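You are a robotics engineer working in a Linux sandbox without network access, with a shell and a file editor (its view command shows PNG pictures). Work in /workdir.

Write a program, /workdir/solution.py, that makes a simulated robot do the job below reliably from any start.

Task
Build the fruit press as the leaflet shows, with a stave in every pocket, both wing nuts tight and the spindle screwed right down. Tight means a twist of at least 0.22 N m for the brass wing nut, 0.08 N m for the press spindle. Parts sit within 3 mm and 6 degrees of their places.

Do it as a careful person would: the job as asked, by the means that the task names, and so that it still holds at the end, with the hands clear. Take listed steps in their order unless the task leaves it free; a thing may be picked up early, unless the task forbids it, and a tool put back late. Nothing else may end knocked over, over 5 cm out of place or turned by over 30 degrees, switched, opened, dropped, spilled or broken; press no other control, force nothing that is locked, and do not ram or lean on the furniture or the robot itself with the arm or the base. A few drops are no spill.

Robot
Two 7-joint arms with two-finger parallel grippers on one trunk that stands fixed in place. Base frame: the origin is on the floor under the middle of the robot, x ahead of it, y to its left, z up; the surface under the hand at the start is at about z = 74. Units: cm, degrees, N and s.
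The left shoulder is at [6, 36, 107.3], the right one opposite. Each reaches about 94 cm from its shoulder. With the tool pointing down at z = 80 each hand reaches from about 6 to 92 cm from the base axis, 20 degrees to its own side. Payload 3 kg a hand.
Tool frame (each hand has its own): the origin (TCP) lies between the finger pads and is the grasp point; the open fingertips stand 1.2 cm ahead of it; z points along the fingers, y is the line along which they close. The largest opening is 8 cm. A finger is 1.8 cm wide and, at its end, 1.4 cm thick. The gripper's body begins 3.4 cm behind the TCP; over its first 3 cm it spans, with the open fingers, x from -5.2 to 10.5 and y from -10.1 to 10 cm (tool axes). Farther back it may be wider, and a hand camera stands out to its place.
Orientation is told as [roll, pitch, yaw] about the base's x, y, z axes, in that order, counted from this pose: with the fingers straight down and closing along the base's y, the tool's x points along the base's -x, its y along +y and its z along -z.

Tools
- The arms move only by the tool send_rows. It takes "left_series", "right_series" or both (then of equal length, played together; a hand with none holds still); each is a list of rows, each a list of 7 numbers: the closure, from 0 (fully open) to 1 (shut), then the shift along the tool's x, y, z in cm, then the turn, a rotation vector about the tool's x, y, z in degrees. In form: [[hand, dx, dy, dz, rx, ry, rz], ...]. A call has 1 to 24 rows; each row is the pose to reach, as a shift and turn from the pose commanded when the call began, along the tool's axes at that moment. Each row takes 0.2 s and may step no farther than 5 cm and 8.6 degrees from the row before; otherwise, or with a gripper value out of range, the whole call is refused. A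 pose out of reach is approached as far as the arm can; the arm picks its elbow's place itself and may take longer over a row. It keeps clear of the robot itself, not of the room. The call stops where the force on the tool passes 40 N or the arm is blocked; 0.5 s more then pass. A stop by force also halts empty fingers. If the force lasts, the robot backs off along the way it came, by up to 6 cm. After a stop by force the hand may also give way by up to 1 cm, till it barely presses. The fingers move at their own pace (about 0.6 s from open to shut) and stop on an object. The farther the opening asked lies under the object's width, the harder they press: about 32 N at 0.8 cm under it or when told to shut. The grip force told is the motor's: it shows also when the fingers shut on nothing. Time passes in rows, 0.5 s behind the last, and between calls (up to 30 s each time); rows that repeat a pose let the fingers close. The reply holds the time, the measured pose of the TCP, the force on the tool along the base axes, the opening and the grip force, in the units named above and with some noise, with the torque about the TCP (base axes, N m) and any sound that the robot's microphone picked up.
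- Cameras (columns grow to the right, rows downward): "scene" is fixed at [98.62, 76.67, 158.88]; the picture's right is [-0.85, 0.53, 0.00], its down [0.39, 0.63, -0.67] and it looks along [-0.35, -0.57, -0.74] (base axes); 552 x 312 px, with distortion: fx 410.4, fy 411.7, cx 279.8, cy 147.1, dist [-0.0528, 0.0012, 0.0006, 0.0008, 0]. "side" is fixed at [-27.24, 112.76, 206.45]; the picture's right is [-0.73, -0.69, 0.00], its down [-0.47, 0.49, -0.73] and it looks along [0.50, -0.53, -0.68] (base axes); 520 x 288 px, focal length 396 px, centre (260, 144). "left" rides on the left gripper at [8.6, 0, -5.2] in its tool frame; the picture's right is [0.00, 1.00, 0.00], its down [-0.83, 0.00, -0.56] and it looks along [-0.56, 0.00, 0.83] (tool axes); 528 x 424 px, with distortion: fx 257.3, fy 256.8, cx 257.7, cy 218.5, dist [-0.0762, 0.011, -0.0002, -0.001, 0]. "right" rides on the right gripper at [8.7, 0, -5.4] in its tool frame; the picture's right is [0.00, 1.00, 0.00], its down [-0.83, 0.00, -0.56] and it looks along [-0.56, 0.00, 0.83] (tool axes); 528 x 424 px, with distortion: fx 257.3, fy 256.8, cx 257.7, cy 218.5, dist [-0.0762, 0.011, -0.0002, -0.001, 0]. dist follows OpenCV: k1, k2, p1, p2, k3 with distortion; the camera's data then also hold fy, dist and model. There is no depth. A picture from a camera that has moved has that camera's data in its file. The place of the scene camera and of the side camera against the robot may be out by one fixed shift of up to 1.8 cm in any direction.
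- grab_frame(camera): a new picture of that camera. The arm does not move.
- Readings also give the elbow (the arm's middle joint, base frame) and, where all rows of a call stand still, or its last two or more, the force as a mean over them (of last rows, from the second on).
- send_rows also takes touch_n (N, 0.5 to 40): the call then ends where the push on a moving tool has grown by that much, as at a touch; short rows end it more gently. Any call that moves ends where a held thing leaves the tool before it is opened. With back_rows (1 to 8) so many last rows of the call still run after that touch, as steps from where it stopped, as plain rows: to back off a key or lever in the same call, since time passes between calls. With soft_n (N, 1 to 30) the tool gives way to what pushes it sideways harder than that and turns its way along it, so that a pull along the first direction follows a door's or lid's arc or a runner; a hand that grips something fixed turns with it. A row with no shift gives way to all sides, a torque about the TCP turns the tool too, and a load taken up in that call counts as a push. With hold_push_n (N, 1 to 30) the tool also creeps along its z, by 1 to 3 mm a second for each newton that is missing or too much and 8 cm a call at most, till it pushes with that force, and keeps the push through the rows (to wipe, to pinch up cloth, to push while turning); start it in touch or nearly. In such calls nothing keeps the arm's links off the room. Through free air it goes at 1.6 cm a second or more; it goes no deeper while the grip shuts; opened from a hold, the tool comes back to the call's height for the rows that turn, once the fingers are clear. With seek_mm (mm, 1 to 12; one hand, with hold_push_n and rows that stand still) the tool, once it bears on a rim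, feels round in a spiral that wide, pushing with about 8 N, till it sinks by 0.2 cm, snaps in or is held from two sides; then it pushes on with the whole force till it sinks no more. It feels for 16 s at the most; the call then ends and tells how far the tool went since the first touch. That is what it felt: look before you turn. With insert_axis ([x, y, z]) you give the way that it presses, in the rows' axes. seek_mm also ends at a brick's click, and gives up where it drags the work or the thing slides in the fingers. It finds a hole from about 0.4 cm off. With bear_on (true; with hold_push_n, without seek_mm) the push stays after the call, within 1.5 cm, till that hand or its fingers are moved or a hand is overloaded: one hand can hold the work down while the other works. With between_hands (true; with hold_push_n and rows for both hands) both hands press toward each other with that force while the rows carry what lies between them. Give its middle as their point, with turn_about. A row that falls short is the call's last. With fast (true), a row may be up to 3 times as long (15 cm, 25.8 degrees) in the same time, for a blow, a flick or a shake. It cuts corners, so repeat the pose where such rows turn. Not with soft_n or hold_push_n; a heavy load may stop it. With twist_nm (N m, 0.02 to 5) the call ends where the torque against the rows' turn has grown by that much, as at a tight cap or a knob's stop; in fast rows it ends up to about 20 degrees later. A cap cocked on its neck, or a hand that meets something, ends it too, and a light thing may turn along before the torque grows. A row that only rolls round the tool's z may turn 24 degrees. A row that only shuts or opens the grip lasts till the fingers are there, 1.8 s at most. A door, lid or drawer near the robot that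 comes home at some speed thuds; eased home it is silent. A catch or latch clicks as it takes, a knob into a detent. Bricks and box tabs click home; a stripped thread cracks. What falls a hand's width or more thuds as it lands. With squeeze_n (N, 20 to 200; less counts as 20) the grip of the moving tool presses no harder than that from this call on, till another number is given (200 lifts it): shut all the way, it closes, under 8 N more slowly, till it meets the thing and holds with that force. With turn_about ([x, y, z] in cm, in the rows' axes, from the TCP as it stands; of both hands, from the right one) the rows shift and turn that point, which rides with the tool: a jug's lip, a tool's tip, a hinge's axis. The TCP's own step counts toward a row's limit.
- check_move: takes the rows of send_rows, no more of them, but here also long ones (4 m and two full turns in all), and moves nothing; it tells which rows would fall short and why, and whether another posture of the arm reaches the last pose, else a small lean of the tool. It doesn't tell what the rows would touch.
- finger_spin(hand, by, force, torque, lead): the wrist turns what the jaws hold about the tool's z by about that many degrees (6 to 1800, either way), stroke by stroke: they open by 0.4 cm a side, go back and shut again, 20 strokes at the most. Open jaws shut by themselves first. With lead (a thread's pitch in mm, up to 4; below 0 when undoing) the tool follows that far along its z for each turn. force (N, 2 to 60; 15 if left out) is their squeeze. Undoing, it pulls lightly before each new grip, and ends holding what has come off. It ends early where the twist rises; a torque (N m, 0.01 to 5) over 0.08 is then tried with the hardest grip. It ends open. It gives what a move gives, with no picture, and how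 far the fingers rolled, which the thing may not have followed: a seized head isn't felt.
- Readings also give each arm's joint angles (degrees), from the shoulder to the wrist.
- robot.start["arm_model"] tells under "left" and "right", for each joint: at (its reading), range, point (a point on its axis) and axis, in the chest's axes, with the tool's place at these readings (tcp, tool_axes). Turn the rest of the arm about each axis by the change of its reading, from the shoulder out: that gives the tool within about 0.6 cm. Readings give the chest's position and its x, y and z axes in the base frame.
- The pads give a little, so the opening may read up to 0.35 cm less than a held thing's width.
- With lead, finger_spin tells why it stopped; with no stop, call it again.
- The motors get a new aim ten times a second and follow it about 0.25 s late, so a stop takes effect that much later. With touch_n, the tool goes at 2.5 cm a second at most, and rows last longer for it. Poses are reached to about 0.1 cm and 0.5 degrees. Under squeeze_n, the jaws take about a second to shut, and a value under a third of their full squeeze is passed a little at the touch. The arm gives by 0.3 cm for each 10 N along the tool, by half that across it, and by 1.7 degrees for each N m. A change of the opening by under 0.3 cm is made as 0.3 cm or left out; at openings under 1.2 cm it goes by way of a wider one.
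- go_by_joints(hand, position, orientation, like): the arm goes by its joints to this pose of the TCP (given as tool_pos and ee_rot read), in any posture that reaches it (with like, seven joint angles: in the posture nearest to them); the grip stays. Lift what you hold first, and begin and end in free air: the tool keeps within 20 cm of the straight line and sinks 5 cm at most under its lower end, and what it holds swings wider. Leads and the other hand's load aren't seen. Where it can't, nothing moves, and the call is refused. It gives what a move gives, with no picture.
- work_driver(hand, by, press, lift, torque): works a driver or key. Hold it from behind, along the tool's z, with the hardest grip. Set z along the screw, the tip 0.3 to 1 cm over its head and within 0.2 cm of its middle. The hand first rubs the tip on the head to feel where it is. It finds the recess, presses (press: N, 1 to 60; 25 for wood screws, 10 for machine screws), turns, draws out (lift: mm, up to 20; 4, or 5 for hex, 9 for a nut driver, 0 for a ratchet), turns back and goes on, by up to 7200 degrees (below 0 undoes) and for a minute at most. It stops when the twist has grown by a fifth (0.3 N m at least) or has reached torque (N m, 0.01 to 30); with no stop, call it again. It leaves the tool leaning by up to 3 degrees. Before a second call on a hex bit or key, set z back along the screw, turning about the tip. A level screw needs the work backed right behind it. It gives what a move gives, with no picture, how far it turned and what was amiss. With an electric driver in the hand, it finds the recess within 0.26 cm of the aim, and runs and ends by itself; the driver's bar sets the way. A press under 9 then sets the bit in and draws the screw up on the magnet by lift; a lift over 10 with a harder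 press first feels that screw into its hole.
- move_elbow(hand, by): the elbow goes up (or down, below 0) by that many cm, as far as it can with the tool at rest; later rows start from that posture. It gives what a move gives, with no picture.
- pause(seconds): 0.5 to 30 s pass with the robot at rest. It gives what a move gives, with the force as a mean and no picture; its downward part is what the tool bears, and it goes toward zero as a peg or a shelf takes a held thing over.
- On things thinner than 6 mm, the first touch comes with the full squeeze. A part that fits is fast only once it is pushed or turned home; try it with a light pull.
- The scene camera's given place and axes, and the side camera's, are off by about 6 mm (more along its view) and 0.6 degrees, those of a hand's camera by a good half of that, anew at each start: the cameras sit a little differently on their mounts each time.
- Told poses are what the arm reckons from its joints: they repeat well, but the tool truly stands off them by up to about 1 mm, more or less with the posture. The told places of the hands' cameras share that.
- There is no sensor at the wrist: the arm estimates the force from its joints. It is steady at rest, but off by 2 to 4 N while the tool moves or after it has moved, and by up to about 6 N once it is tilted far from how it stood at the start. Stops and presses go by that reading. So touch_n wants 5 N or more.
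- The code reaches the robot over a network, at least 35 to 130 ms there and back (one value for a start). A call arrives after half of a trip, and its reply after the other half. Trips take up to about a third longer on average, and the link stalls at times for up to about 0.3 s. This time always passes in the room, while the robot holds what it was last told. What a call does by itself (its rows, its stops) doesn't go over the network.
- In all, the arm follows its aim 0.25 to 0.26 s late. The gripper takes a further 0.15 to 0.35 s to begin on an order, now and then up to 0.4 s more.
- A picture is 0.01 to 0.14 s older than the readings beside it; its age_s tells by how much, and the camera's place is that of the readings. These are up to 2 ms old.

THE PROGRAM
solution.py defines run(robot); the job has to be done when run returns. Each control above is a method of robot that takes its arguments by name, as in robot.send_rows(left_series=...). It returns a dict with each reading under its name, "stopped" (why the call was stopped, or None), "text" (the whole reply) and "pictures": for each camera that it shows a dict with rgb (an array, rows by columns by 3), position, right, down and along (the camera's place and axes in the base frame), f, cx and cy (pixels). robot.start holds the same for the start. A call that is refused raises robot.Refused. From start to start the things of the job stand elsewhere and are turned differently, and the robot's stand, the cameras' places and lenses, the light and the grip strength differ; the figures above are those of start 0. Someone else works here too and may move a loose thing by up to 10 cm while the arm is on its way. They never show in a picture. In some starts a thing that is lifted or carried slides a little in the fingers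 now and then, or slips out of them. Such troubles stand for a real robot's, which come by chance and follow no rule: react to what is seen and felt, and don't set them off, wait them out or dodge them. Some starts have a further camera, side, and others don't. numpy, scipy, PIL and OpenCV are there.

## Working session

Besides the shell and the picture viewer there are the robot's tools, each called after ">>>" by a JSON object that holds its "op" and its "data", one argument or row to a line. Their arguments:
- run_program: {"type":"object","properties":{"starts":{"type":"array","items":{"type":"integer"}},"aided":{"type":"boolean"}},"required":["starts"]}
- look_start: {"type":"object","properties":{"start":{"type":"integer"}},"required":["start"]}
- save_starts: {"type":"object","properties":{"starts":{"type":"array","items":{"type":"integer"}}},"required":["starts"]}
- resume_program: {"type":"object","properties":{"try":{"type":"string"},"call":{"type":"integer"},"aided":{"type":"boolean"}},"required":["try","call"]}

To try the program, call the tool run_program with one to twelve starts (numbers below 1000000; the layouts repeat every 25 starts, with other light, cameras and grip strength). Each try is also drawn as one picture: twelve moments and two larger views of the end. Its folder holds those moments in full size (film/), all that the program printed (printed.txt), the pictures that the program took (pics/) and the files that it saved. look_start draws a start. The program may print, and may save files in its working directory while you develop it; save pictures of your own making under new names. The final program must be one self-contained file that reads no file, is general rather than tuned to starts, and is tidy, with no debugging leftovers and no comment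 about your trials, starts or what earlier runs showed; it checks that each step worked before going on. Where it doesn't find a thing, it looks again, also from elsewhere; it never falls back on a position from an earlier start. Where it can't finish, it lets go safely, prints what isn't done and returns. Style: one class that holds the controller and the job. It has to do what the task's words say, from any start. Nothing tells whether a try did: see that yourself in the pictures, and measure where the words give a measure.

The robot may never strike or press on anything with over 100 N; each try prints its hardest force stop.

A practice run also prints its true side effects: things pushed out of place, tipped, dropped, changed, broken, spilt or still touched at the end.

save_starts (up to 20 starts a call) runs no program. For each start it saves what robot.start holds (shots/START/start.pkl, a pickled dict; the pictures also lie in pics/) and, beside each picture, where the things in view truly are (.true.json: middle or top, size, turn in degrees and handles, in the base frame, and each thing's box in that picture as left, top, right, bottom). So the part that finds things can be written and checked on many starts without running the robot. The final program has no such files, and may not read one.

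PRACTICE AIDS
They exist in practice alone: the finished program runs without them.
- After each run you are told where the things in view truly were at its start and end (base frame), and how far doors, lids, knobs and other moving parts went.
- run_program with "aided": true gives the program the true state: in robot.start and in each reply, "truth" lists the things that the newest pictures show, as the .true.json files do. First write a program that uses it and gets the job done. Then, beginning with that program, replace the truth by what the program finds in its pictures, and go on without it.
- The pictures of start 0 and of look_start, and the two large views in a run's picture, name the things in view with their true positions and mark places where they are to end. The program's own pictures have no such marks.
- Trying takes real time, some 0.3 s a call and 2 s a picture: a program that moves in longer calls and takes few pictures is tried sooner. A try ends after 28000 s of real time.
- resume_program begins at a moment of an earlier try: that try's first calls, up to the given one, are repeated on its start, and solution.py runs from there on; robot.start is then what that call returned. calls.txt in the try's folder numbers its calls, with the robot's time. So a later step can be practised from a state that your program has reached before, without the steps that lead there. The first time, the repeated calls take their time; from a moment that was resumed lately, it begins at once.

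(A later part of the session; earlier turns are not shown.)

```bash
cd /workdir && cat src/5_*.py src/6_*.py
```

```text
class PressBuilder:
    """Moves the arms, keeps track of the things on the table and does the job.

    A step that finds that something went wrong raises RuntimeError; it is then tried again from a new look.
    """

    def __init__(self, robot):
        self.robot, self.reading = robot, robot.start
        self.aim = {hand: self.tool(hand) for hand in SHOULDERS}
        self.opening = {hand: 8.0 for hand in SHOULDERS}
        self.lens = {hand: SimpleNamespace(place=transform(inverse(self.tool(hand)), robot.start["pictures"][hand]["position"]),
                                           mount=np.zeros(6), table_hue=None) for hand in SHOULDERS}
        self.things = {}
        self.load = None
        self.front = self.sides = None

    # ------------------------------------------------------------ arms

    def tool(self, hand):
        axes = Rotation.from_euler("xyz", self.reading[hand + "_ee_rot"], degrees=True).as_matrix()
        return frame(self.reading[hand + "_tool_pos"], axes @ TOOL_DOWN)

    def gap(self, hand):
        return self.reading[hand + "_finger_gap"]

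    def send(self, hand, steps, **options):
        """One call of rows, given as poses in the frame of the present aim; returns why it stopped."""
        rows = [[1 - self.opening[hand] / 8, *step[:3, 3].tolist(), *rotvec(step).tolist()] for step in steps]
        self.reading = self.robot.send_rows(**{hand + "_series": rows}, **options)
        return self.reading["stopped"] or ("out of reach" if "out of reach" in self.reading["text"] else None)

    def follow(self, hand, poses, free=True, **options):
        """Takes the tool through closely spaced poses; returns why it stopped early, or None.

        In free air half of the error that remains is taken into the aim, so that the next move makes up for it.
        """
        while poses:
            start = self.aim[hand]
            steps = [inverse(start) @ pose for pose in poses[:24]]
            count = next((k for k, step in enumerate(steps) if np.linalg.norm(rotvec(step)) > 100), len(steps))
            stopped = self.send(hand, steps[:count], **options)
            reached, poses = poses[count - 1], poses[count:]
            if not stopped:
                self.aim[hand] = between(reached, self.tool(hand), 0.5) if free else reached
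            elif "touch_n" in options and apart(start, reached) < 0.2:
                self.aim[hand] = raised(reached, self.tool(hand)[2, 3] - reached[2, 3])
            else:
                self.aim[hand] = self.tool(hand)
            self.check_load(hand)
            if stopped:
                return stopped
        return None

    def check_load(self, hand):
        """Notices when the load has left the fingers; it is then to be looked for below the hand."""
        if self.load and self.load.hand == hand and (self.gap(hand) < 0.15 or "left the tool" in self.reading["text"]):
            thing, last = self.things[self.load.name], self.tool(hand) @ self.load.hold
            thing.pose = upright(*(last - thing.pose)[:2, 3]) @ thing.pose
            self.load, self.opening[hand] = None, 8.0
            self.lose(thing.name, f"the {thing.name} slipped out of the fingers")

    def path(self, hand, start, end, step=4.4):
        """Poses from start to end along a straight line, turning the way round that the wrist allows."""
        def wrist_yaw(pose):
            natural = bearing(pose[:3, 3] - SHOULDERS[hand]) + WRIST_MIDDLE[hand] + wrist_of(hand, pose)[1]
            return natural + wrapped(yaw_of(pose) - natural)
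        first, last = wrist_yaw(start), wrist_yaw(end)
        level = [frame(pose[:3, 3], rotation(-UP * yaw) @ pose[:3, :3]) for pose, yaw in ((start, first), (end, last))]
        turn = math.hypot(last - first, np.linalg.norm(rotvec(level[1] @ inverse(level[0]))))
        count = max(1, math.ceil(np.linalg.norm(end[:3, 3] - start[:3, 3]) / step), math.ceil(turn / 7))
        return [nudged(between(*level, share), np.r_[0, 0, 0, UP * (first + share * (last - first))])
                for share in np.arange(1, count + 1) / count]

    def move(self, hand, pose, step=4.4, **options):
        return self.follow(hand, self.path(hand, self.aim[hand], pose, step), **options)

    def settle(self, hand, pose, lever=0.0, within=0.045):
        """Goes to a nearby pose and corrects till a point that far ahead of the TCP is where it should be."""
        for _ in range(4):
            if self.move(hand, pose):
                raise RuntimeError("the hand was stopped on its way")
            miss = transform(self.tool(hand), UP * lever) - transform(pose, UP * lever)
            if np.linalg.norm(miss[:2]) < within:
                break

    def lower(self, hand, pose, force=8, step=0.25):
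        """Goes straight down towards the pose till it touches; returns how far above it the tool stands."""
        self.move(hand, pose, step, free=False, touch_n=force)
        return self.tool(hand)[2, 3] - pose[2, 3]

    def roll(self, hand, angle, step=23, **options):
        """Turns the tool about its own axis, clockwise as it looks; tells whether it was stopped."""
        count = max(1, math.ceil(abs(angle) / step))
        rows = [[1 - self.opening[hand] / 8, 0, 0, 0, 0, 0, angle * k / count] for k in range(1, count + 1)]
        self.reading = self.robot.send_rows(**{hand + "_series": rows}, **options)
        self.aim[hand] = self.tool(hand) if self.reading["stopped"] else self.aim[hand] @ upright(yaw=angle)
        return bool(self.reading["stopped"])

    def grip(self, hand, opening):
        self.opening[hand] = min(opening, 8.0)
        self.send(hand, [np.eye(4)])
        return self.gap(hand)

    def headroom(self, hand, tool, terrain):
        """How far the hand and its load are above everything near them."""
        points = arm_points(hand, tool, max(self.opening[hand], self.gap(hand)))
        if self.load and self.load.hand == hand:
            points = np.vstack([points, transform(tool @ self.load.hold, SOLIDS[self.things[self.load.name].kind][::7])])
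        return (points[:, 2] - np.maximum(terrain.wide[cells(points)], TABLE)).min()

    def travel(self, hand, goal):
        """Up, across above everything on the way, and down to the goal."""
        self.park("left" if hand == "right" else "right")
        self.go(hand, goal)

    def go(self, hand, goal):
        terrain = self.terrain()
        for _ in range(3):
            start = self.aim[hand]
            way = [start] + self.path(hand, start, goal)
            for _ in range(2):
                needed = max(pose[2, 3] + 2.0 - self.headroom(hand, pose, terrain) for pose in way)
                way = [within_reach(hand, raised(pose, max(0.0, needed - pose[2, 3]))) for pose in way]
            across = [pose for a, b in zip(way, way[1:]) for pose in self.path(hand, a, b, 4.6)]
            poses = self.path(hand, start, way[0]) + way[:1] + across + way[-1:] + self.path(hand, way[-1], goal)
            stopped = self.follow(hand, poses)
            if not stopped:
                return
            if stopped != "out of reach":
                break
        raise RuntimeError(f"the {hand} hand was stopped on its way: {stopped}")

    def park(self, hand):
        rest = tool_at((40, SHOULDERS[hand][1] * 1.35, 103), 0)
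        if apart(self.aim[hand], rest) > 1:
            self.go(hand, rest)

    # ------------------------------------------------------------ eyes

    def known(self, *without):
        """The things whose places on the table and in the press are known, apart from those named."""
        without += (self.load.name,) if self.load else ()
        return [thing for name, thing in self.things.items() if name not in without and not (thing.lost and thing.kind == "stave")]

    def terrain(self, *without):
        return terrain_of(self.known(*without))

    def cover(self, near, *without):
        """Points on whatever may hide something near a pose from a camera."""
        points = [transform(thing.pose, SOLIDS[thing.kind]) for thing in self.known("leaflet", *without) if apart(thing.pose, near) < 24]
        if self.load and self.load.name not in without:
            points.append(transform(self.tool(self.load.hand) @ self.load.hold, SOLIDS[self.things[self.load.name].kind]))
        return np.vstack(points) if points else None

    def look(self, hand):
        self.send(hand, [np.eye(4)])
        self.check_load(hand)
        picture = self.robot.grab_frame(camera=hand)["pictures"][hand]
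        return make_view(picture, self.lens[hand], self.tool(hand), self.gap(hand))

    def look_at(self, hand, point, distance=24.0, turn=0.0, aside=0.0, pitches=(12, 0, -10, -20, -30)):
        """A picture of a point from the side that is turned so far from the shoulder's; None if the arm can't get there."""
        terrain = self.terrain()
        for pitch in pitches:
            tool = tool_at(point, bearing(point - SHOULDERS[hand]) + turn, pitch)
            tool = tool @ frame((0, aside, 0) - CAMERA - distance * CAMERA_AXIS)
            tool = raised(tool, max(0.0, 2.0 - self.headroom(hand, tool, terrain)))
            if slack(hand, tool) > 0.5:
                self.travel(hand, tool)
                return self.look(hand)
        return None

    def overview(self, sway=0.0):
        """Two pictures of the table from each hand; the sway moves the places that they are taken from."""
        views = []
        for hand, side in (("right", -1), ("left", 1)):
            for camera, pitch in (((50 + sway, side * (20 - sway), 120 - sway), 14), ((62 - sway, side * (42 + sway), 116), 8)):
                self.travel(hand, tool_at(camera, 0, pitch) @ frame(-CAMERA))
                views.append(self.look(hand))
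            if self.lens[hand].table_hue is None:
                self.lens[hand].table_hue = table_hue(views[-2:])
        return views

    def close_views(self, point, distance=24.0, count=2, first=0):
        """Pictures of a point from different sides, taken by the nearer hand if it is free; the first sides may be left out."""
        views = []
        for hand in sorted(SHOULDERS, key=lambda hand: np.linalg.norm(point - SHOULDERS[hand]) + 30 * bool(self.load and self.load.hand == hand)):
            for turn in np.sign(WRIST_MIDDLE[hand]) * np.array([-15, 60, 150, -95, 20][first:]):
                views += filter(None, [self.look_at(hand, point, distance, turn)])
                if len(views) == count - first:
                    return views
        return views

    def note(self, name, kind, pose, carrier=None):
        self.things[name] = SimpleNamespace(name=name, kind=kind, pose=pose, carrier=carrier, lost=False)

    def lose(self, name, trouble):
        self.things[name].lost, self.things[name].carrier = True, None
        raise RuntimeError(trouble)

    def fitted(self, name):
        return self.things[name].carrier == "pan"

    def riders(self, name):
        return [thing for thing in self.things.values() if thing.carrier == name]

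    def shift(self, name, pose):
        """Notes a new pose of a thing and of all that stands in it."""
        for thing in self.riders(name):
            thing.pose = pose @ inverse(self.things[name].pose) @ thing.pose
        self.things[name].pose = pose

    def candidates(self, name, kind, views, around=None):
        """Where the pictures seem to show a thing, near a point or anywhere on the table, the likeliest first."""
        region = (self.front - 1, 103, -72, 68)
        if around is not None:
            region = (max(region[0], around[0] - 14), around[0] + 14, around[1] - 14, around[1] + 14)
        others = [thing for thing in self.known(name) if thing.carrier != name and not thing.lost]
        distance, matches = terrain_of(others).distance, []
        staves = [transform(thing.pose, SOLIDS["stave"]) for thing in others if thing.kind == "stave"]
        cover = np.vstack(staves) if staves else None
        if kind == "stave":
            solids = {thing.name: transform(thing.pose, SOLIDS[thing.kind]) for thing in others if thing.kind != "leaflet"}
            alike = np.vstack([points for other, points in solids.items() if self.things[other].kind in ("stave", "plate", "nut")])
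            return [pose for score, pose in detect_staves(views, region, np.vstack(list(solids.values())), alike) if score > 0.1]
        for pattern in ("lying spindle", "standing spindle") if kind == "spindle" else (kind,):
            for score, pose in detect(views, pattern, region, 3, lambda at: distance[cells(at)] >= ROOM.get(pattern, 0), cover=cover):
                if pattern == "lying spindle":
                    pose = pose @ SPINDLE_LYING
                elif pattern == "standing spindle" and apart(pose, self.things["block"].pose) < 1.5:
                    pose = raised(pose, BLOCK_TOP - HUB_BOTTOM)
                matches.append((score, pose))
        return [pose for score, pose in sorted(matches, key=lambda match: -match[0])[:4]]

    def survey(self):
        """Finds every thing: the large ones in an overview, so that they can't be taken for small ones, then those from near by."""
        views = self.overview()
        self.front, self.things = table_front(views), {}
        for kind in ("pan", "leaflet", "beam", "hoop", "rack", "plate", "block", "drain"):
            if kind == "leaflet":
                pose = detect(views, kind, (self.things["pan"].pose[0, 3] + 8, 115, -30, 45), yaws=np.arange(-14, 15, 2))[0][1]
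            else:
                pose = self.candidates(kind, kind, views)[0]
            self.note(kind, kind, pose)
            for k, slot in enumerate(SLOTS if kind == "rack" else ()):
                self.note(f"stave {k + 1}", "stave", pose @ slot, "rack")
        block = self.things["block"].pose
        views += self.close_views(transform(block, UP * 2), 28)
        for name in ("first nut", "second nut", "spindle"):
            self.note(name, name.split()[-1], block)
            if not self.find(name, views):
                raise RuntimeError(f"the {name} is nowhere to be seen")
        across = np.concatenate([transform(thing.pose, SOLIDS[thing.kind])[:, 1] for thing in self.known()])
        self.sides = [table_side(views[:4], self.front, start) for start in (across.min() - 2, across.max() + 2)]

    def inspect(self, name, count=1):
        """Measures a thing from near by; tells whether it is where it was last seen."""
        thing = self.things[name]
        middle = transform(thing.pose, (SOLIDS[thing.kind].min(0) + SOLIDS[thing.kind].max(0)) / 2)
        views = self.close_views(middle, 18 + SOLIDS[thing.kind][:, 0].max() / 2, count)
        return bool(views) and self.measure(name, views)

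    def homes(self, name):
        """The places that are made for a part, each with the thing that it is in."""
        base = {"stave": "rack", "spindle": "block"}.get(self.things[name].kind)
        taken = [thing.pose for thing in self.riders("rack")]
        seats = {"rack": SLOTS, "block": [upright(z=BLOCK_TOP - HUB_BOTTOM, yaw=yaw) for yaw in range(0, 180, 30)]}.get(base, [])
        homes = [(base, self.things[base].pose @ seat) for seat in seats] + [("pan", self.things["pan"].pose @ seat) for seat in SEATS.get(name, [])[:6]]
        return [(base, pose) for base, pose in homes if base != "rack" or all(apart(pose, other) > 1 for other in taken)]

    def find_at_home(self, name, views):
        """Tells whether a part has come to rest in a place that is made for it, near where it was last seen."""
        thing, best = self.things[name], 0.45
        threaded, last = thing.kind in THREADS, thing.pose
        spread = (0.1, 0.1, 0.5 * threaded, 0, 0, 10 * threaded)
        for base, home in self.homes(name):
            if apart(home, last) < 14:
                cover = self.cover(home, name)
                pose, share, _ = fit(views, shape_of(thing.kind), home, spread, (10, 7, 5, 3, 2)[0 if threaded else 2:], cover=cover)
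                if share > best and apart(pose, home) < 0.4 and colour_share(views, thing.kind, pose, cover) > 0.22:
                    best, thing.pose, thing.carrier = share, pose if threaded else home, base
        return best > 0.45

    def find(self, name, views=None):
        """Looks for a thing round the place where it was last seen, then all over the table; tells whether it was found."""
        thing = self.things[name]
        last, thing.lost, thing.carrier = thing.pose, False, None
        for attempt in range(4):
            around = None if attempt % 2 or views else last[:3, 3]
            views = views or (self.overview(2.0 * attempt) if around is None else self.close_views(around, 30 + 2 * attempt))
            if around is not None and self.find_at_home(name, views):
                return True
            if thing.kind == "stave" and around is not None:
                views += self.close_views(around, 30 + 2 * attempt, 4, len(views))
            for pose in self.candidates(name, thing.kind, views, around):
                if thing.kind == "rack":
                    pose = pose @ upright(yaw=180 * (abs(wrapped(yaw_of(pose) - yaw_of(last))) > 90))
                self.shift(name, pose)
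                if self.inspect(name):
                    return True
            self.shift(name, last)
            views = None
        thing.lost = True
        return False

    def empty_pockets(self):
        filled = [thing.pose for thing in self.riders("pan") if thing.kind == "stave"]
        return [k for k in range(12) if all(apart(self.things["pan"].pose @ POCKETS[k], pose) > 1 for pose in filled)]

    def fit_pan(self, views, mount_spread=None):
        """Measures the pan where it was last seen; tells whether it is there."""
        pan, spread, empty = self.things["pan"].pose, (1, 1, 0, 0, 0, 4), self.empty_pockets()
        cover = self.cover(pan, "pan")

        def shape(eye):
            sharp = [(pan_edges(empty), "R"), (post_edges(eye, not self.fitted("beam")), "any")]
            return sharp if len(empty) > 6 else sharp + edges_of("pan", eye)
        for rough in (False, True) if mount_spread is None else (True,):
            pose = pan
            if rough:
                pose, _, mount = fit(views, shape_of("pan"), pan, spread, (16, 11, 7, 4, 3), cover=cover, mount_spread=mount_spread)
                if mount_spread is not None:
                    views[0].lens.mount = mount
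            pose, share, mount = fit(views, shape, pose, spread, (3, 2.5, 2, 1.5), cover=cover, mount_spread=mount_spread)
            if share > 0.72:
                self.shift("pan", pose)
                if mount_spread is not None:
                    views[0].lens.mount = mount
                return True
        return False

    def calibrate(self, hand):
        """Finds how the hand's camera sits on its mount, from pictures of the pan taken all round."""
        middle, way = transform(self.things["pan"].pose, UP * PAN_RIM), np.sign(WRIST_MIDDLE[hand])
        views = [self.look_at(hand, middle, distance, way * turn, aside, pitches)
                 for turn, distance, aside, pitches in ((-85, 24, 0, (12, 0)), (0, 23, 10, (0, -10, -20)), (0, 27, -10, (0, -10, -20)),
                                                        (85, 24, 0, (12, 0)), (170, 23, 9, (15, 25)), (170, 26, -9, (25, 15)))]
        views = [view for view in views if view]
        if len(views) < 3 or not self.fit_pan(views, (0.5, 0.5, 0.7, 0.5, 0.5, 0.5)):
            raise RuntimeError("the pan is not where it was seen")

    def measure(self, name, views, reaches=(12, 8, 5, 3, 2, 1.5)):
        """Measures a thing on the table where it was last seen; tells whether it is there."""
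        thing = self.things[name]
        if thing.kind == "pan":
            return self.fit_pan(views)
        if thing.kind == "spindle":
            return self.measure_spindle(views)
        if thing.kind == "stave":
            return self.measure_stave(name, views)
        staves = [inverse(thing.pose) @ stave.pose for stave in self.riders(name)]
        shape = functools.partial(rack_edges, staves=staves) if name == "rack" else shape_of(thing.kind)
        turn = 0 if thing.kind in ("drain", "plate") else 8
        pose, share, _ = fit(views, shape, thing.pose, (1, 1, 0, 0, 0, turn), reaches, cover=self.cover(thing.pose, name))
        if share > 0.45:
            self.shift(name, pose)
        return share > 0.45

    def confirm(self, name, view):
        if not self.measure(name, [view]):
            self.lose(name, f"the {name} is not where it was seen")

    def measure_spindle(self, views):
        """The spindle either stands or lies on its hub, with either end of its handle down."""
        thing = self.things["spindle"]
        lying, cover = lean_of(thing.pose) > 45, self.cover(thing.pose, "spindle")
        hub = upright(z=HANDLE - 1)
        spread = (0.6, 0.02, 0.6, 0.3, 6, 3) if lying else (0.6, 0.6, 0.05, 1.5, 1.5, 10)
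        shape = shape_of("spindle", inverse(hub))
        pose, share, _ = max((fit(views, shape, thing.pose @ hub @ upright(yaw=roll), spread, reaches, thing.pose[:3, :3], cover)
                              for roll in (-9, 0, 9) for reaches in ((5, 4, 3, 2), (12, 8, 5, 3, 2))), key=lambda result: result[1])
        if share > 0.45 and lying:
            thing.pose = upright(*transform(pose, UP)[:2], TABLE, bearing(pose[:3, 2]) + 90) @ SPINDLE_LYING
        elif share > 0.45:
            thing.pose = pose @ inverse(hub)
        return share > 0.45

    def measure_stave(self, name, views):
        """A stave outside the rack may lie any way: several pictures tell how, and a single one only checks it."""
        thing, middle = self.things[name], upright(z=STAVE / 2)
        shape, cover, start = shape_of("stave", inverse(middle)), self.cover(thing.pose, name), thing.pose @ middle
        if len(views) == 1:
            fits = [fit(views, shape, start, (0.3, 0.3, 0.02, 0.3, 0.3, 2), (6, 4, 3, 2), cover=cover)]
        else:
            fits = [fit(views, shape, start @ upright(yaw=roll), (1, 1, 1, 10, 10, 30), (12, 8, 5, 3, 2), (start @ upright(yaw=roll))[:3, :3], cover)
                    for roll in range(0, 180, 30)]
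        pose, share, _ = max(fits, key=lambda result: result[1])
        pose = max((pose @ inverse(middle) @ flip for flip in STAVE_FLIPS), key=lambda flipped: flipped[2, 2])
        if share < 0.5 or colour_share(views, "stave", pose, cover) < 0.45:
            return False
        rest = resting("stave", pose)
        thing.pose = rest if np.abs(transform(rest, STAVE_CORNERS) - transform(pose, STAVE_CORNERS)).max() < 0.3 else pose
        return True

    def measure_load(self, view):
        """Measures how the part sits in the fingers; tells whether it was seen."""
        load, axes = self.load, view.tool[:3, :3]
        kind, hold, spread = self.things[load.name].kind, load.hold, (0.3, 0.08, 0.12, 0.5, 3, 0.7)
        if kind == "stave" and load.grasp.fits:
            pose = fit([view], shape_of("stave tip", hold), view.tool, (0.4, 0, 0.05, 0, 3, 0), (16, 8, 4, 2), axes)[0]
            pose, share, _ = fit([view], shape_of("held stave", hold), pose, (0.05, 0.08, 0.03, 0.5, 0.3, 0.7), (4, 3, 2), axes)
        else:
            near, far = (fit([view], shape_of(kind, hold), view.tool, spread, reaches, axes) for reaches in ((7, 5, 3, 2), (18, 13, 9, 7, 5, 3, 2)))
            pose, share, _ = far if far[1] > near[1] + 0.08 else near
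        if share > 0.45:
            load.hold = inverse(view.tool) @ pose @ hold
        return share > 0.45
```

```bash
cd /workdir && cat src/7_*.py; cat src/9_*.py
```

```text
    # ------------------------------------------------------------ handling

    def plan(self, name, goals, grasps=None, pose=None, terrain=None):
        """The easiest way to take a thing from its pose to one of the goals, or None."""
        thing, terrain = self.things[name], terrain or self.terrain(name)
        pose = thing.pose if pose is None else pose
        picks = [(grasp.cost + awkwardness(hand, pose @ grasp.tool, grasp.opening, terrain), hand, grasp)
                 for hand in SHOULDERS for grasp in grasps or grasps_of(thing.kind)]
        best = SimpleNamespace(cost=math.inf)
        for cost, hand, grasp in sorted(picks, key=lambda pick: pick[0]):
            if cost >= best.cost:
                break
            for goal in goals:
                total = cost + awkwardness(hand, goal @ grasp.tool, grasp.width + 0.7, terrain)
                if total < best.cost:
                    best = SimpleNamespace(cost=total, hand=hand, grasp=grasp, goal=goal)
        return best if best.cost < math.inf else None

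    def takeable(self, name, terrain):
        thing = self.things[name]
        return any(awkwardness(hand, thing.pose @ grasp.tool, grasp.opening, terrain) < math.inf
                   for grasp in grasps_of(thing.kind) for hand in SHOULDERS)

    def take(self, name, plan):
        """Looks at the thing from just above its grasp, grips it and, unless it sits on its thread, lifts it."""
        thing, hand, grasp = self.things[name], plan.hand, plan.grasp
        self.opening[hand] = 8.0
        self.travel(hand, raised(thing.pose @ grasp.tool, 6.5))
        self.confirm("rack" if thing.carrier == "rack" else name, self.look(hand))
        tool = thing.pose @ grasp.tool
        self.opening[hand] = grasp.opening
        self.move(hand, raised(tool, 3))
        if self.lower(hand, tool, 10, 0.5) > 0.3:
            self.move(hand, raised(tool, 7))
            raise RuntimeError(f"the hand met something above the {name}")
        self.settle(hand, tool, within=0.07)
        if abs(self.grip(hand, 0) - grasp.width + 0.1) > 0.35:
            self.grip(hand, grasp.opening)
            self.move(hand, raised(tool, 7))
            self.lose(name, f"the fingers missed the {name}")
        hold = inverse(self.tool(hand)) @ thing.pose
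        hold[1, 3] = inverse(grasp.tool)[1, 3]
        seated, thing.carrier = self.fitted(name), None
        self.load = SimpleNamespace(name=name, hand=hand, hold=hold, grasp=grasp)
        if not seated:
            self.move(hand, raised(tool, 2.5), 0.8)

    def let_go(self, rise=4.0):
        """Opens the fingers a little and takes the hand straight up."""
        load, self.load = self.load, None
        self.things[load.name].pose = self.tool(load.hand) @ load.hold
        self.grip(load.hand, self.gap(load.hand) + 0.8)
        self.move(load.hand, raised(self.aim[load.hand], rise), 1.5)

    def free_spots(self, name, terrain):
        """Poses on the table with room for a thing, the handiest first."""
        thing = self.things[name]
        rest = resting(thing.kind, thing.pose)
        points = transform(rest, SOLIDS[thing.kind])[:, :2]
        middle = (points.min(0) + points.max(0)) / 2
        radius = np.linalg.norm(points - middle, axis=1).max()
        spots = np.array([(x, y) for x in np.arange(self.front + radius + 2, 88, 4.0)
                          for y in np.arange(self.sides[0] + radius, self.sides[1] - radius, 4.0)])
        room = terrain.distance[cells(spots)] - radius
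        stretch = np.hypot(spots[:, 0] - SHOULDERS["left"][0], abs(spots[:, 1]) - SHOULDERS["left"][1])
        cost = 4 * np.maximum(8 - room, 0) + 4 * np.maximum(stretch - 70, 0) + np.linalg.norm(spots - middle, axis=1)
        turns = (0,) if SYMMETRY.get(thing.kind) == 0 else range(0, SYMMETRY.get(thing.kind, 360), 45)
        return [upright(*spots[k], 0, turn) @ upright(*-middle) @ rest
                for k in np.argsort(cost) if room[k] > 1.5 and stretch[k] < 78 for turn in turns]

    def set_down(self, goal):
        """Puts the load on the table."""
        hand = self.load.hand
        self.travel(hand, raised(goal @ inverse(self.load.hold), 2.0))
        self.lower(hand, raised(goal @ inverse(self.load.hold), -0.8), 6)
        name = self.load.name
        self.let_go()
        self.things[name].pose = goal

    def put_back(self):
        """Puts the load where it was taken from; it has to be found anew after that."""
        if self.load:
            thing = self.things[self.load.name]
            self.set_down(thing.pose)
            thing.lost = True

    def fetch(self, name, goals, grasps=None):
        """Takes a thing so that it can be brought to one of the goals, and returns that goal.

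        Where no such hold can be had, it first moves the thing to a better place.
        """
        if self.load and self.load.name == name and (self.load.grasp.fits or not grasps):
            terrain, release = self.terrain(), inverse(self.load.hold)
            costs = [awkwardness(self.load.hand, goal @ release, self.load.grasp.width + 0.7, terrain) for goal in goals]
            if min(costs) < math.inf:
                return goals[np.argmin(costs)]
        self.put_back()
        if self.things[name].lost:
            raise RuntimeError(f"the {name} has to be found first")
        plan = self.plan(name, goals, grasps)
        if plan is None and self.bring_near(name, goals, grasps):
            plan = self.plan(name, goals, grasps)
        if plan is None:
            raise RuntimeError(f"the {name} can't be reached")
        self.take(name, plan)
        return plan.goal

    def bring_near(self, name, goals, grasps, later=None):
        """Moves a thing to where it can be taken to a goal, with the table as it is or will be later; tells whether it could."""
        now, choices = self.terrain(name), []
        for count, spot in enumerate(self.free_spots(name, later or now)[:800] if self.takeable(name, now) else ()):
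            onward = self.plan(name, goals or [spot], grasps, spot, later or now)
            plan = onward and self.plan(name, [spot], terrain=now)
            if plan:
                choices.append((plan.cost + onward.cost + count / 60, count, plan))
            if choices and count > choices[0][1] + 40:
                break
        if choices:
            plan = min(choices)[2]
            self.take(name, plan)
            self.set_down(plan.goal)
        return bool(choices)

    def present(self, base, seat, height, aside=(0, 0, 0)):
        """Brings the load above its seat in the base's frame, and measures both the load and the base from there."""
        hand, pose = self.load.hand, self.things[base].pose
        above, stands = raised(pose @ seat @ inverse(self.load.hold), height), []
        outward = heading(yaw_of(above) + 180)
        for side in (1, -1, 0):
            tool = frame(side * pose[:3, :3] @ aside) @ above
            beyond = (transform(tool, CAMERA) - pose[:3, 3]) @ outward
            stands.append(frame(outward * max(0.0, 7 - beyond) * (base == "pan")) @ tool)
        self.travel(hand, next((tool for tool in stands if slack(hand, tool) > 0.5), above))
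        view = self.look(hand)
        if not self.measure_load(view):
            raise RuntimeError(f"the {self.load.name} is not seen in the fingers")
        self.confirm(base, view)

    def insert(self, goal, depth, force):
        """Lowers the load into a close fit of that depth; tells whether it went in, and draws it back if not.

        A load that meets the rim too early hangs that much lower in the fingers than was thought.
        """
        load, tool = self.load, goal @ inverse(self.load.hold)
        self.travel(load.hand, raised(tool, depth + 2.2))
        self.settle(load.hand, raised(tool, depth + 1.0), load.hold[2, 3])
        left = self.lower(load.hand, raised(tool, -0.3), force) - 0.3
        if left <= min(0.8, depth / 2):
            return True
        if 0.25 < left - depth < 1.5 and self.things[load.name].kind == "stave":
            load.hold = inverse(tool) @ raised(goal, depth - left)
        self.move(load.hand, raised(self.aim[load.hand], max(0.0, depth - left) + 1.0), 0.5, free=False)
        return False


    def attempt(self, step, *arguments):
        """Does a step; after a mishap it finds again what was lost and starts the step anew. Tells whether it worked."""
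        for tries in range(9):
            try:
                if tries % 4 == 3:
                    self.put_back()
                for name in [name for name, thing in self.things.items() if thing.lost and tries]:
                    self.find(name)
                step(*arguments)
                return True
            except (RuntimeError, self.robot.Refused) as trouble:
                print(f"Trouble: {trouble}.")
        return False

    def withdraw(self):
        self.put_back()
        for hand in SHOULDERS:
            self.park(hand)

    def build(self):
        ready = all(self.attempt(step) for step in (self.survey, self.prepare_pan, self.lay_out))
        undone = list(SEATS)
        while ready and undone and self.attempt(self.fasten if self.things[undone[0]].kind in THREADS else self.fit_part, undone[0]):
            print(f"The {undone.pop(0)} is in place.")
        self.attempt(self.withdraw)
        print(f"Not done: {', '.join(undone)}." if undone else "The press is built.")


def run(robot):
    PressBuilder(robot).build()
```

```bash
cd /workdir && cat src/8_*.py
```

```text
    # ------------------------------------------------------------ the job

    def pan_room(self, pose, terrain):
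        outline = SOLIDS["pan"][SOLIDS["pan"][:, 2] == 0][::6]
        points = transform(pose, outline)
        return terrain.distance[cells(points)].min(), points[:, 0].min() - self.front

    def workplace(self, cleared=()):
        """The easiest slide of the pan to where the left hand reaches every pocket, the right hand both posts, and the
        loose parts can still be taken; those named are to be cleared out of its way. None if there is no such slide."""
        pan, others, with_pan = self.things["pan"].pose, self.terrain("pan", *cleared), self.terrain(*cleared)

        def cost(pose):
            posts = transform(pose, [(POST, 0, 0), (-POST, 0, 0)])
            right = np.linalg.norm((posts - SHOULDERS["right"])[:, :2], axis=1).max()
            left = np.linalg.norm((pose[:3, 3] - SHOULDERS["left"])[:2]) + POCKET_RADIUS
            room, edge = self.pan_room(pose, others)
            if max(right, left) > 78.5 or edge < 0.5:
                return math.inf
            return (0.4 * max(0, right - 73) ** 2 + 0.4 * max(0, left - 73) ** 2 + 0.5 * max(0, 6 - room) ** 2 + max(0, 3 - edge) ** 2
                    + 0.25 * apart(pose, pan) + abs(wrapped(yaw_of(pose) - yaw_of(pan))) / 20 + 3 * (pose is not pan))

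        goals = [pan] + [nudged(pan, np.r_[dx, dy, 0, 0, 0, turn])
                         for dx in range(-26, 5, 2) for dy in range(-16, 13, 2) for turn in range(-90, 91, 15)]
        costs, tight = np.array([cost(goal) for goal in goals]), min(1.5, self.pan_room(pan, others)[0] - 0.2)
        holds = [(grasp.cost + awkwardness(hand, pan @ grasp.tool, grasp.opening, with_pan), hand, grasp)
                 for hand in SHOULDERS for grasp in grasps_of("pan")]
        holds = sorted((hold for hold in holds if hold[0] < math.inf), key=lambda hold: hold[0])
        loose = [name for name in SEATS if not self.things[name].carrier and name not in cleared and self.takeable(name, self.terrain("pan", name))]
        for k in np.argsort(costs)[:min(400, (costs < 40).sum())]:
            way = [between(pan, goals[k], share) for share in np.linspace(0, 1, 16)]
            if min(self.pan_room(pose, others)[0] for pose in way) < tight:
                continue
            hold = next((hold for hold in holds if all(awkwardness(hold[1], pose @ hold[2].tool, 6.0, others) < 5 for pose in way[::3])), None)
            if k and not hold:
                continue
            moved = SimpleNamespace(kind="pan", pose=goals[k])
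            blocked = next((name for name in loose if not self.takeable(name, terrain_of(self.known("pan", name, *cleared) + [moved]))), None)
            if not blocked:
                return SimpleNamespace(hold=hold if k else None, goal=goals[k], way=way, cost=costs[k])
            loose.sort(key=lambda name: name != blocked)
        return None

    def draw_pan_in(self):
        """Pulls the pan by the near side of its wall, when it is too far off for a hand to get in between its posts."""
        pan, others, with_pan, pulls = self.things["pan"].pose, self.terrain("pan"), self.terrain(), []
        for angle in range(15, 360, 30):
            goal = pan @ frame(5 * heading(angle))
            for hand in SHOULDERS:
                for yaw in (angle + 90, angle - 90):
                    grasp = SimpleNamespace(tool=tool_at(6.0 * heading(angle) + (PAN_RIM - 0.05) * UP, yaw), opening=5.0)
                    cost = awkwardness(hand, pan @ grasp.tool, grasp.opening, with_pan) + max(0.0, 3 - self.pan_room(goal, others)[0])
                    pulls.append((cost - slack(hand, goal @ grasp.tool) / 4, hand, grasp, goal))
        cost, hand, grasp, goal = min(pulls, key=lambda pull: pull[0])
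        if cost == math.inf:
            raise RuntimeError("the pan can't be reached")
        self.slide_pan(hand, grasp, goal, 0.0)

    def place_pan(self):
        """Takes the pan towards its workplace; tells whether it stood there already."""
        if not self.takeable("pan", self.terrain()):
            self.draw_pan_in()
        plan = self.workplace()
        if plan is None or plan.cost > 20:
            small = ("first nut", "second nut", "spindle")
            plan = self.workplace(small) or plan
            if plan is None:
                raise RuntimeError("there is no place for the pan that both hands reach")
            swept = [SimpleNamespace(kind="pan", pose=pose) for pose in plan.way]
            distance = terrain_of(swept).distance
            for name in small:
                if distance[cells(transform(self.things[name].pose, SOLIDS[self.things[name].kind]))].min() < 4:
                    self.calibrate("right")
                    if not self.bring_near(name, None, None, terrain_of(self.known(name) + swept)):
                        raise RuntimeError(f"the {name} is in the pan's way")
        if plan.hold:
            self.slide_pan(*plan.hold[1:], plan.goal, 8.0)
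        return not plan.hold

    def slide_pan(self, hand, grasp, goal, opening):
        """Slides the pan with the fingers spread in its well or shut on its wall, taking much of its weight off the table."""
        pan = self.things["pan"]
        self.opening[hand] = 8.0
        self.travel(hand, raised(pan.pose @ grasp.tool, 13))
        if not self.fit_pan([self.look(hand)], (0.3, 0.3, 0.7, 0.3, 0.3, 0.3)):
            self.lose("pan", "the pan is not where it was seen")
        self.opening[hand] = grasp.opening
        self.settle(hand, raised(pan.pose @ grasp.tool, 12))
        self.move(hand, raised(pan.pose @ grasp.tool, 3))
        if self.lower(hand, pan.pose @ grasp.tool, 10, 0.5) > 0.3:
            self.move(hand, raised(self.aim[hand], 12))
            self.lose("pan", "the hand met something above the pan")
        self.grip(hand, opening)
        self.move(hand, raised(self.aim[hand], 0.6), 0.3, free=False)
        steps = math.ceil(max(apart(pan.pose, goal) / 0.8, abs(wrapped(yaw_of(goal) - yaw_of(pan.pose))) / 3))
        hold = inverse(pan.pose) @ self.aim[hand]
        self.follow(hand, [between(pan.pose, goal, k / steps) @ hold for k in range(1, steps + 1)], free=False)
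        self.move(hand, raised(self.aim[hand], -0.6), 0.3, free=False)
        moved = self.tool(hand) @ inverse(grasp.tool)
        self.shift("pan", upright(*moved[:2, 3], TABLE, yaw_of(moved)))
        self.grip(hand, grasp.opening)
        self.move(hand, raised(self.aim[hand], 13))
        self.find("pan")

    def prepare_pan(self):
        """Slides the pan into reach, calibrates the cameras on it and measures the crowded things anew."""
        for _ in range(3):
            if self.place_pan():
                break
        for hand in SHOULDERS:
            self.calibrate(hand)
        for name in ("block", "first nut", "second nut", "spindle"):
            if not self.inspect(name, 2):
                self.find(name)

    def seats(self, name):
        return [self.things["pan"].pose @ seat for seat in SEATS[name]]

    def terrain_at(self, name):
        """The table as it will be at a part's turn, with the parts before it in the press and the spindle in its block."""
        before = list(SEATS)[:list(SEATS).index(name)]
        things = self.known(name, *before) + [SimpleNamespace(kind=self.things[part].kind, pose=self.seats(part)[0]) for part in before]
        if name != "spindle" and lean_of(self.things["spindle"].pose) > 45:
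            things += [SimpleNamespace(kind="spindle", pose=pose) for pose in self.block_seats(HUB_BOTTOM)[:12:2]]
        return terrain_of(things)

    def block_seats(self, depth):
        return [self.things["block"].pose @ upright(z=BLOCK_TOP - depth, yaw=yaw) for yaw in range(0, 360, 15)]

    def lay_out(self):
        """While there is still room, moves each part that the growing press would box in, and stands the spindle up."""
        self.put_back()
        for name in 2 * ("first nut", "second nut", "spindle") + ("beam", "plate", "hoop"):
            thing, later = self.things[name], self.terrain_at(name)
            plan = self.plan(name, self.seats(name), fitting_grasps(thing.kind), terrain=later)
            if plan or thing.kind not in THREADS and self.takeable(name, later):
                continue
            if name != "spindle":
                self.bring_near(name, self.seats(name), fitting_grasps(thing.kind), later)
            elif self.takeable(name, self.terrain(name)):
                self.stand_spindle(later)

    def stand(self, name, base, goals, depth, full_depth):
        """Stands a part in a hole of the base: sets its foot in, lets it slide down the open fingers and draws them back."""
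        kind, holder = self.things[name].kind, self.things[base]
        seat = inverse(holder.pose) @ self.fetch(name, goals)
        hand = self.load.hand
        for x, y in SEARCH:
            self.present(base, seat, depth + 3)
            if self.insert(holder.pose @ seat @ upright(0.15 * x, 0.15 * y), depth, 6):
                self.load = None
                self.note(name, kind, raised(holder.pose @ seat, depth - full_depth), base)
                self.grip(hand, 5.0)
                if lean_of(self.aim[hand]) > 10:
                    self.move(hand, frame(-4.5 * heading(bearing(self.aim[hand][:3, 2]))) @ self.aim[hand], 0.4)
                return self.move(hand, raised(self.aim[hand], 6))
        raise RuntimeError(f"the {name} does not go into the {base}")

    def stand_spindle(self, later):
        """Stands the spindle in its block so that it can later be taken by its top."""
        goals = [goal for goal, rest in zip(self.block_seats(2.0), self.block_seats(HUB_BOTTOM))
                 if self.plan("spindle", self.seats("spindle"), fitting_grasps("spindle"), rest, later)]
        self.stand("spindle", "block", goals, 2.0, HUB_BOTTOM)
        if not self.inspect("spindle", 2):
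            self.lose("spindle", "the spindle does not stand in its block")

    def ready_stave(self, name):
        """Sees to it that the stave of that name stands in the rack.

        One that has fallen is cleared off the pan, changes names with one that stands, and is stood up when the rack is empty.
        """
        thing, others = self.things[name], self.riders("rack")
        if thing.carrier or self.load and self.load.grasp.fits:
            return
        if others and not self.load:
            if not thing.lost and self.lies_on_pan(name):
                self.bring_near(name, None, None)
            other = others[0]
            thing.name, other.name = other.name, name
            self.things[thing.name], self.things[name] = thing, other
            return
        if not self.load and not thing.lost and not self.inspect(name, 3):
            self.lose(name, f"the {name} is not where it was seen")
        depth = 1.2
        goals = [raised(pose, RACK_TOP - RACK_FLOOR - depth) @ flip for base, pose in self.homes(name) if base == "rack" for flip in STAVE_FLIPS]
        self.stand(name, "rack", goals, depth, RACK_TOP - RACK_FLOOR)
        if not self.find(name) or not self.things[name].carrier:
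            raise RuntimeError(f"the {name} does not stand in the rack")

    def lies_on_pan(self, name):
        thing = self.things[name]
        return terrain_of([self.things["pan"]]).distance[cells(transform(thing.pose, SOLIDS[thing.kind]))].min() < 1

    def fit_part(self, name):
        """Fetches a part, lowers it into its seat and lets go; where it lands on a rim, it tries a little aside."""
        pan, kind = self.things["pan"], self.things[name].kind
        if kind == "stave":
            self.ready_stave(name)
        if self.fitted(name):
            return
        height, depth, force = {"drain": (5, PAN_RIM - PAN_FLOOR, 8), "stave": (14, PAN_RIM - PAN_FLOOR, 8), "hoop": (7, HOOP_LIP, 8),
                                "plate": (12, 7.0, 8), "beam": (6, POST_TIP - POST_SHOULDER, 12)}[kind]
        seat = inverse(pan.pose) @ self.fetch(name, self.seats(name), fitting_grasps(kind))
        aside = (0, -8, 0) if kind == "beam" else 3 / POCKET_RADIUS * seat[:3, 3] * (1, 1, 0)
        for x, y in SEARCH:
            self.present("pan", seat, height, aside)
            if self.insert(pan.pose @ seat @ upright(0.12 * x, 0.12 * y), depth, force):
                self.let_go()
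                return self.note(name, kind, pan.pose @ seat, "pan")
        raise RuntimeError(f"the {name} does not go in")

    def fasten(self, name):
        if name == "spindle" and (not self.load.grasp.fits if self.load else lean_of(self.things[name].pose) > 45):
            self.stand_spindle(self.terrain(name))
        self.screw_down(name, self.start_thread(name))

    def start_thread(self, name):
        """Sets a threaded part on its mate and turns it under a light push till it has caught; returns the hand."""
        thing, pan, start = self.things[name], self.things["pan"], SEATS[name][0]
        seated, depth = self.fitted(name), THREADS[thing.kind].depth
        self.fetch(name, self.seats(name), fitting_grasps(thing.kind))
        hand = self.load.hand
        if seated and self.has_caught(name, thing.pose):
            return hand
        seat = start @ upright(yaw=140 - wrist_of(hand, pan.pose @ start @ inverse(self.load.hold))[1])
        for x, y in SEARCH:
            self.present("pan", seat, depth + 3.5)
            if self.insert(pan.pose @ seat @ upright(0.12 * x, 0.12 * y), depth, 6):
                self.roll(hand, 250, 15, hold_push_n=5)
                self.aim[hand] = self.tool(hand)
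                if self.has_caught(name, pan.pose @ start):
                    return hand
        raise RuntimeError(f"the thread of the {name} does not catch")

    def has_caught(self, name, place):
        """Pulls lightly at a threaded part: if it holds, it is noted at that place, and if not, it is lifted off."""
        hand, kind = self.load.hand, self.things[name].kind
        self.send(hand, [np.eye(4)] * 2)
        if self.move(hand, raised(self.aim[hand], 1.0), 0.1, free=False, touch_n=9):
            yaw, self.load = yaw_of(self.tool(hand) @ self.load.hold), None
            self.note(name, kind, upright(*place[:3, 3], yaw), "pan")
            return True
        self.move(hand, raised(self.aim[hand], THREADS[kind].depth + 1), 0.5, free=False)
        return False

    def screw_down(self, name, hand):
        """Turns a part half a turn at a time till it holds its twist; between strokes the fingers rise over its handle.

        The twist that it holds is what the reading drops by when the fingers open with the arm at rest.
        """
        thing = self.things[name]
        grasp, thread = grasps_of(thing.kind)[0], THREADS[thing.kind]
        for _ in range(30):
            stroke = 20 + (wrist_of(hand, thing.pose @ grasp.tool)[1] - STROKE_END - 20) % 180
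            self.grip(hand, 4.5)
            if thread.rise:
                self.move(hand, raised(self.aim[hand], thread.rise))
            self.roll(hand, wrist_of(hand, self.aim[hand])[1] - STROKE_END - stroke)
            self.settle(hand, tool_at(transform(thing.pose, grasp.tool[:3, 3]), yaw_of(self.aim[hand])), within=0.08)
            if abs(self.grip(hand, 0) - grasp.width + 0.1) > 0.4:
                self.grip(hand, 4.5)
                self.move(hand, raised(self.aim[hand], 5))
                self.lose(name, f"the fingers missed the {name}")
            snug = self.roll(hand, stroke, 10, twist_nm=0.33)
            sunk = thread.pitch * (stroke + STROKE_END - wrist_of(hand, self.tool(hand))[1]) / 360
            thing.pose = upright(*thing.pose[:2, 3], max(TABLE + thread.home, thing.pose[2, 3] - sunk), yaw_of(self.tool(hand)))
            for _ in range(5 * snug):
                self.roll(hand, 6, 2)
                held = self.reading[hand + "_torque"][2]
                self.grip(hand, 4.5)
                thing.pose = upright(*thing.pose[:3, 3], yaw_of(self.tool(hand)))
                if held - self.reading[hand + "_torque"][2] > thread.twist:
                    self.move(hand, raised(self.aim[hand], 5))
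                    if thing.pose[2, 3] - TABLE - thread.home > 3 * thread.pitch:
                        self.lose(name, f"the {name} is tight before it is down")
                    return
                self.grip(hand, 0)
        raise RuntimeError(f"the {name} does not get tight")
```

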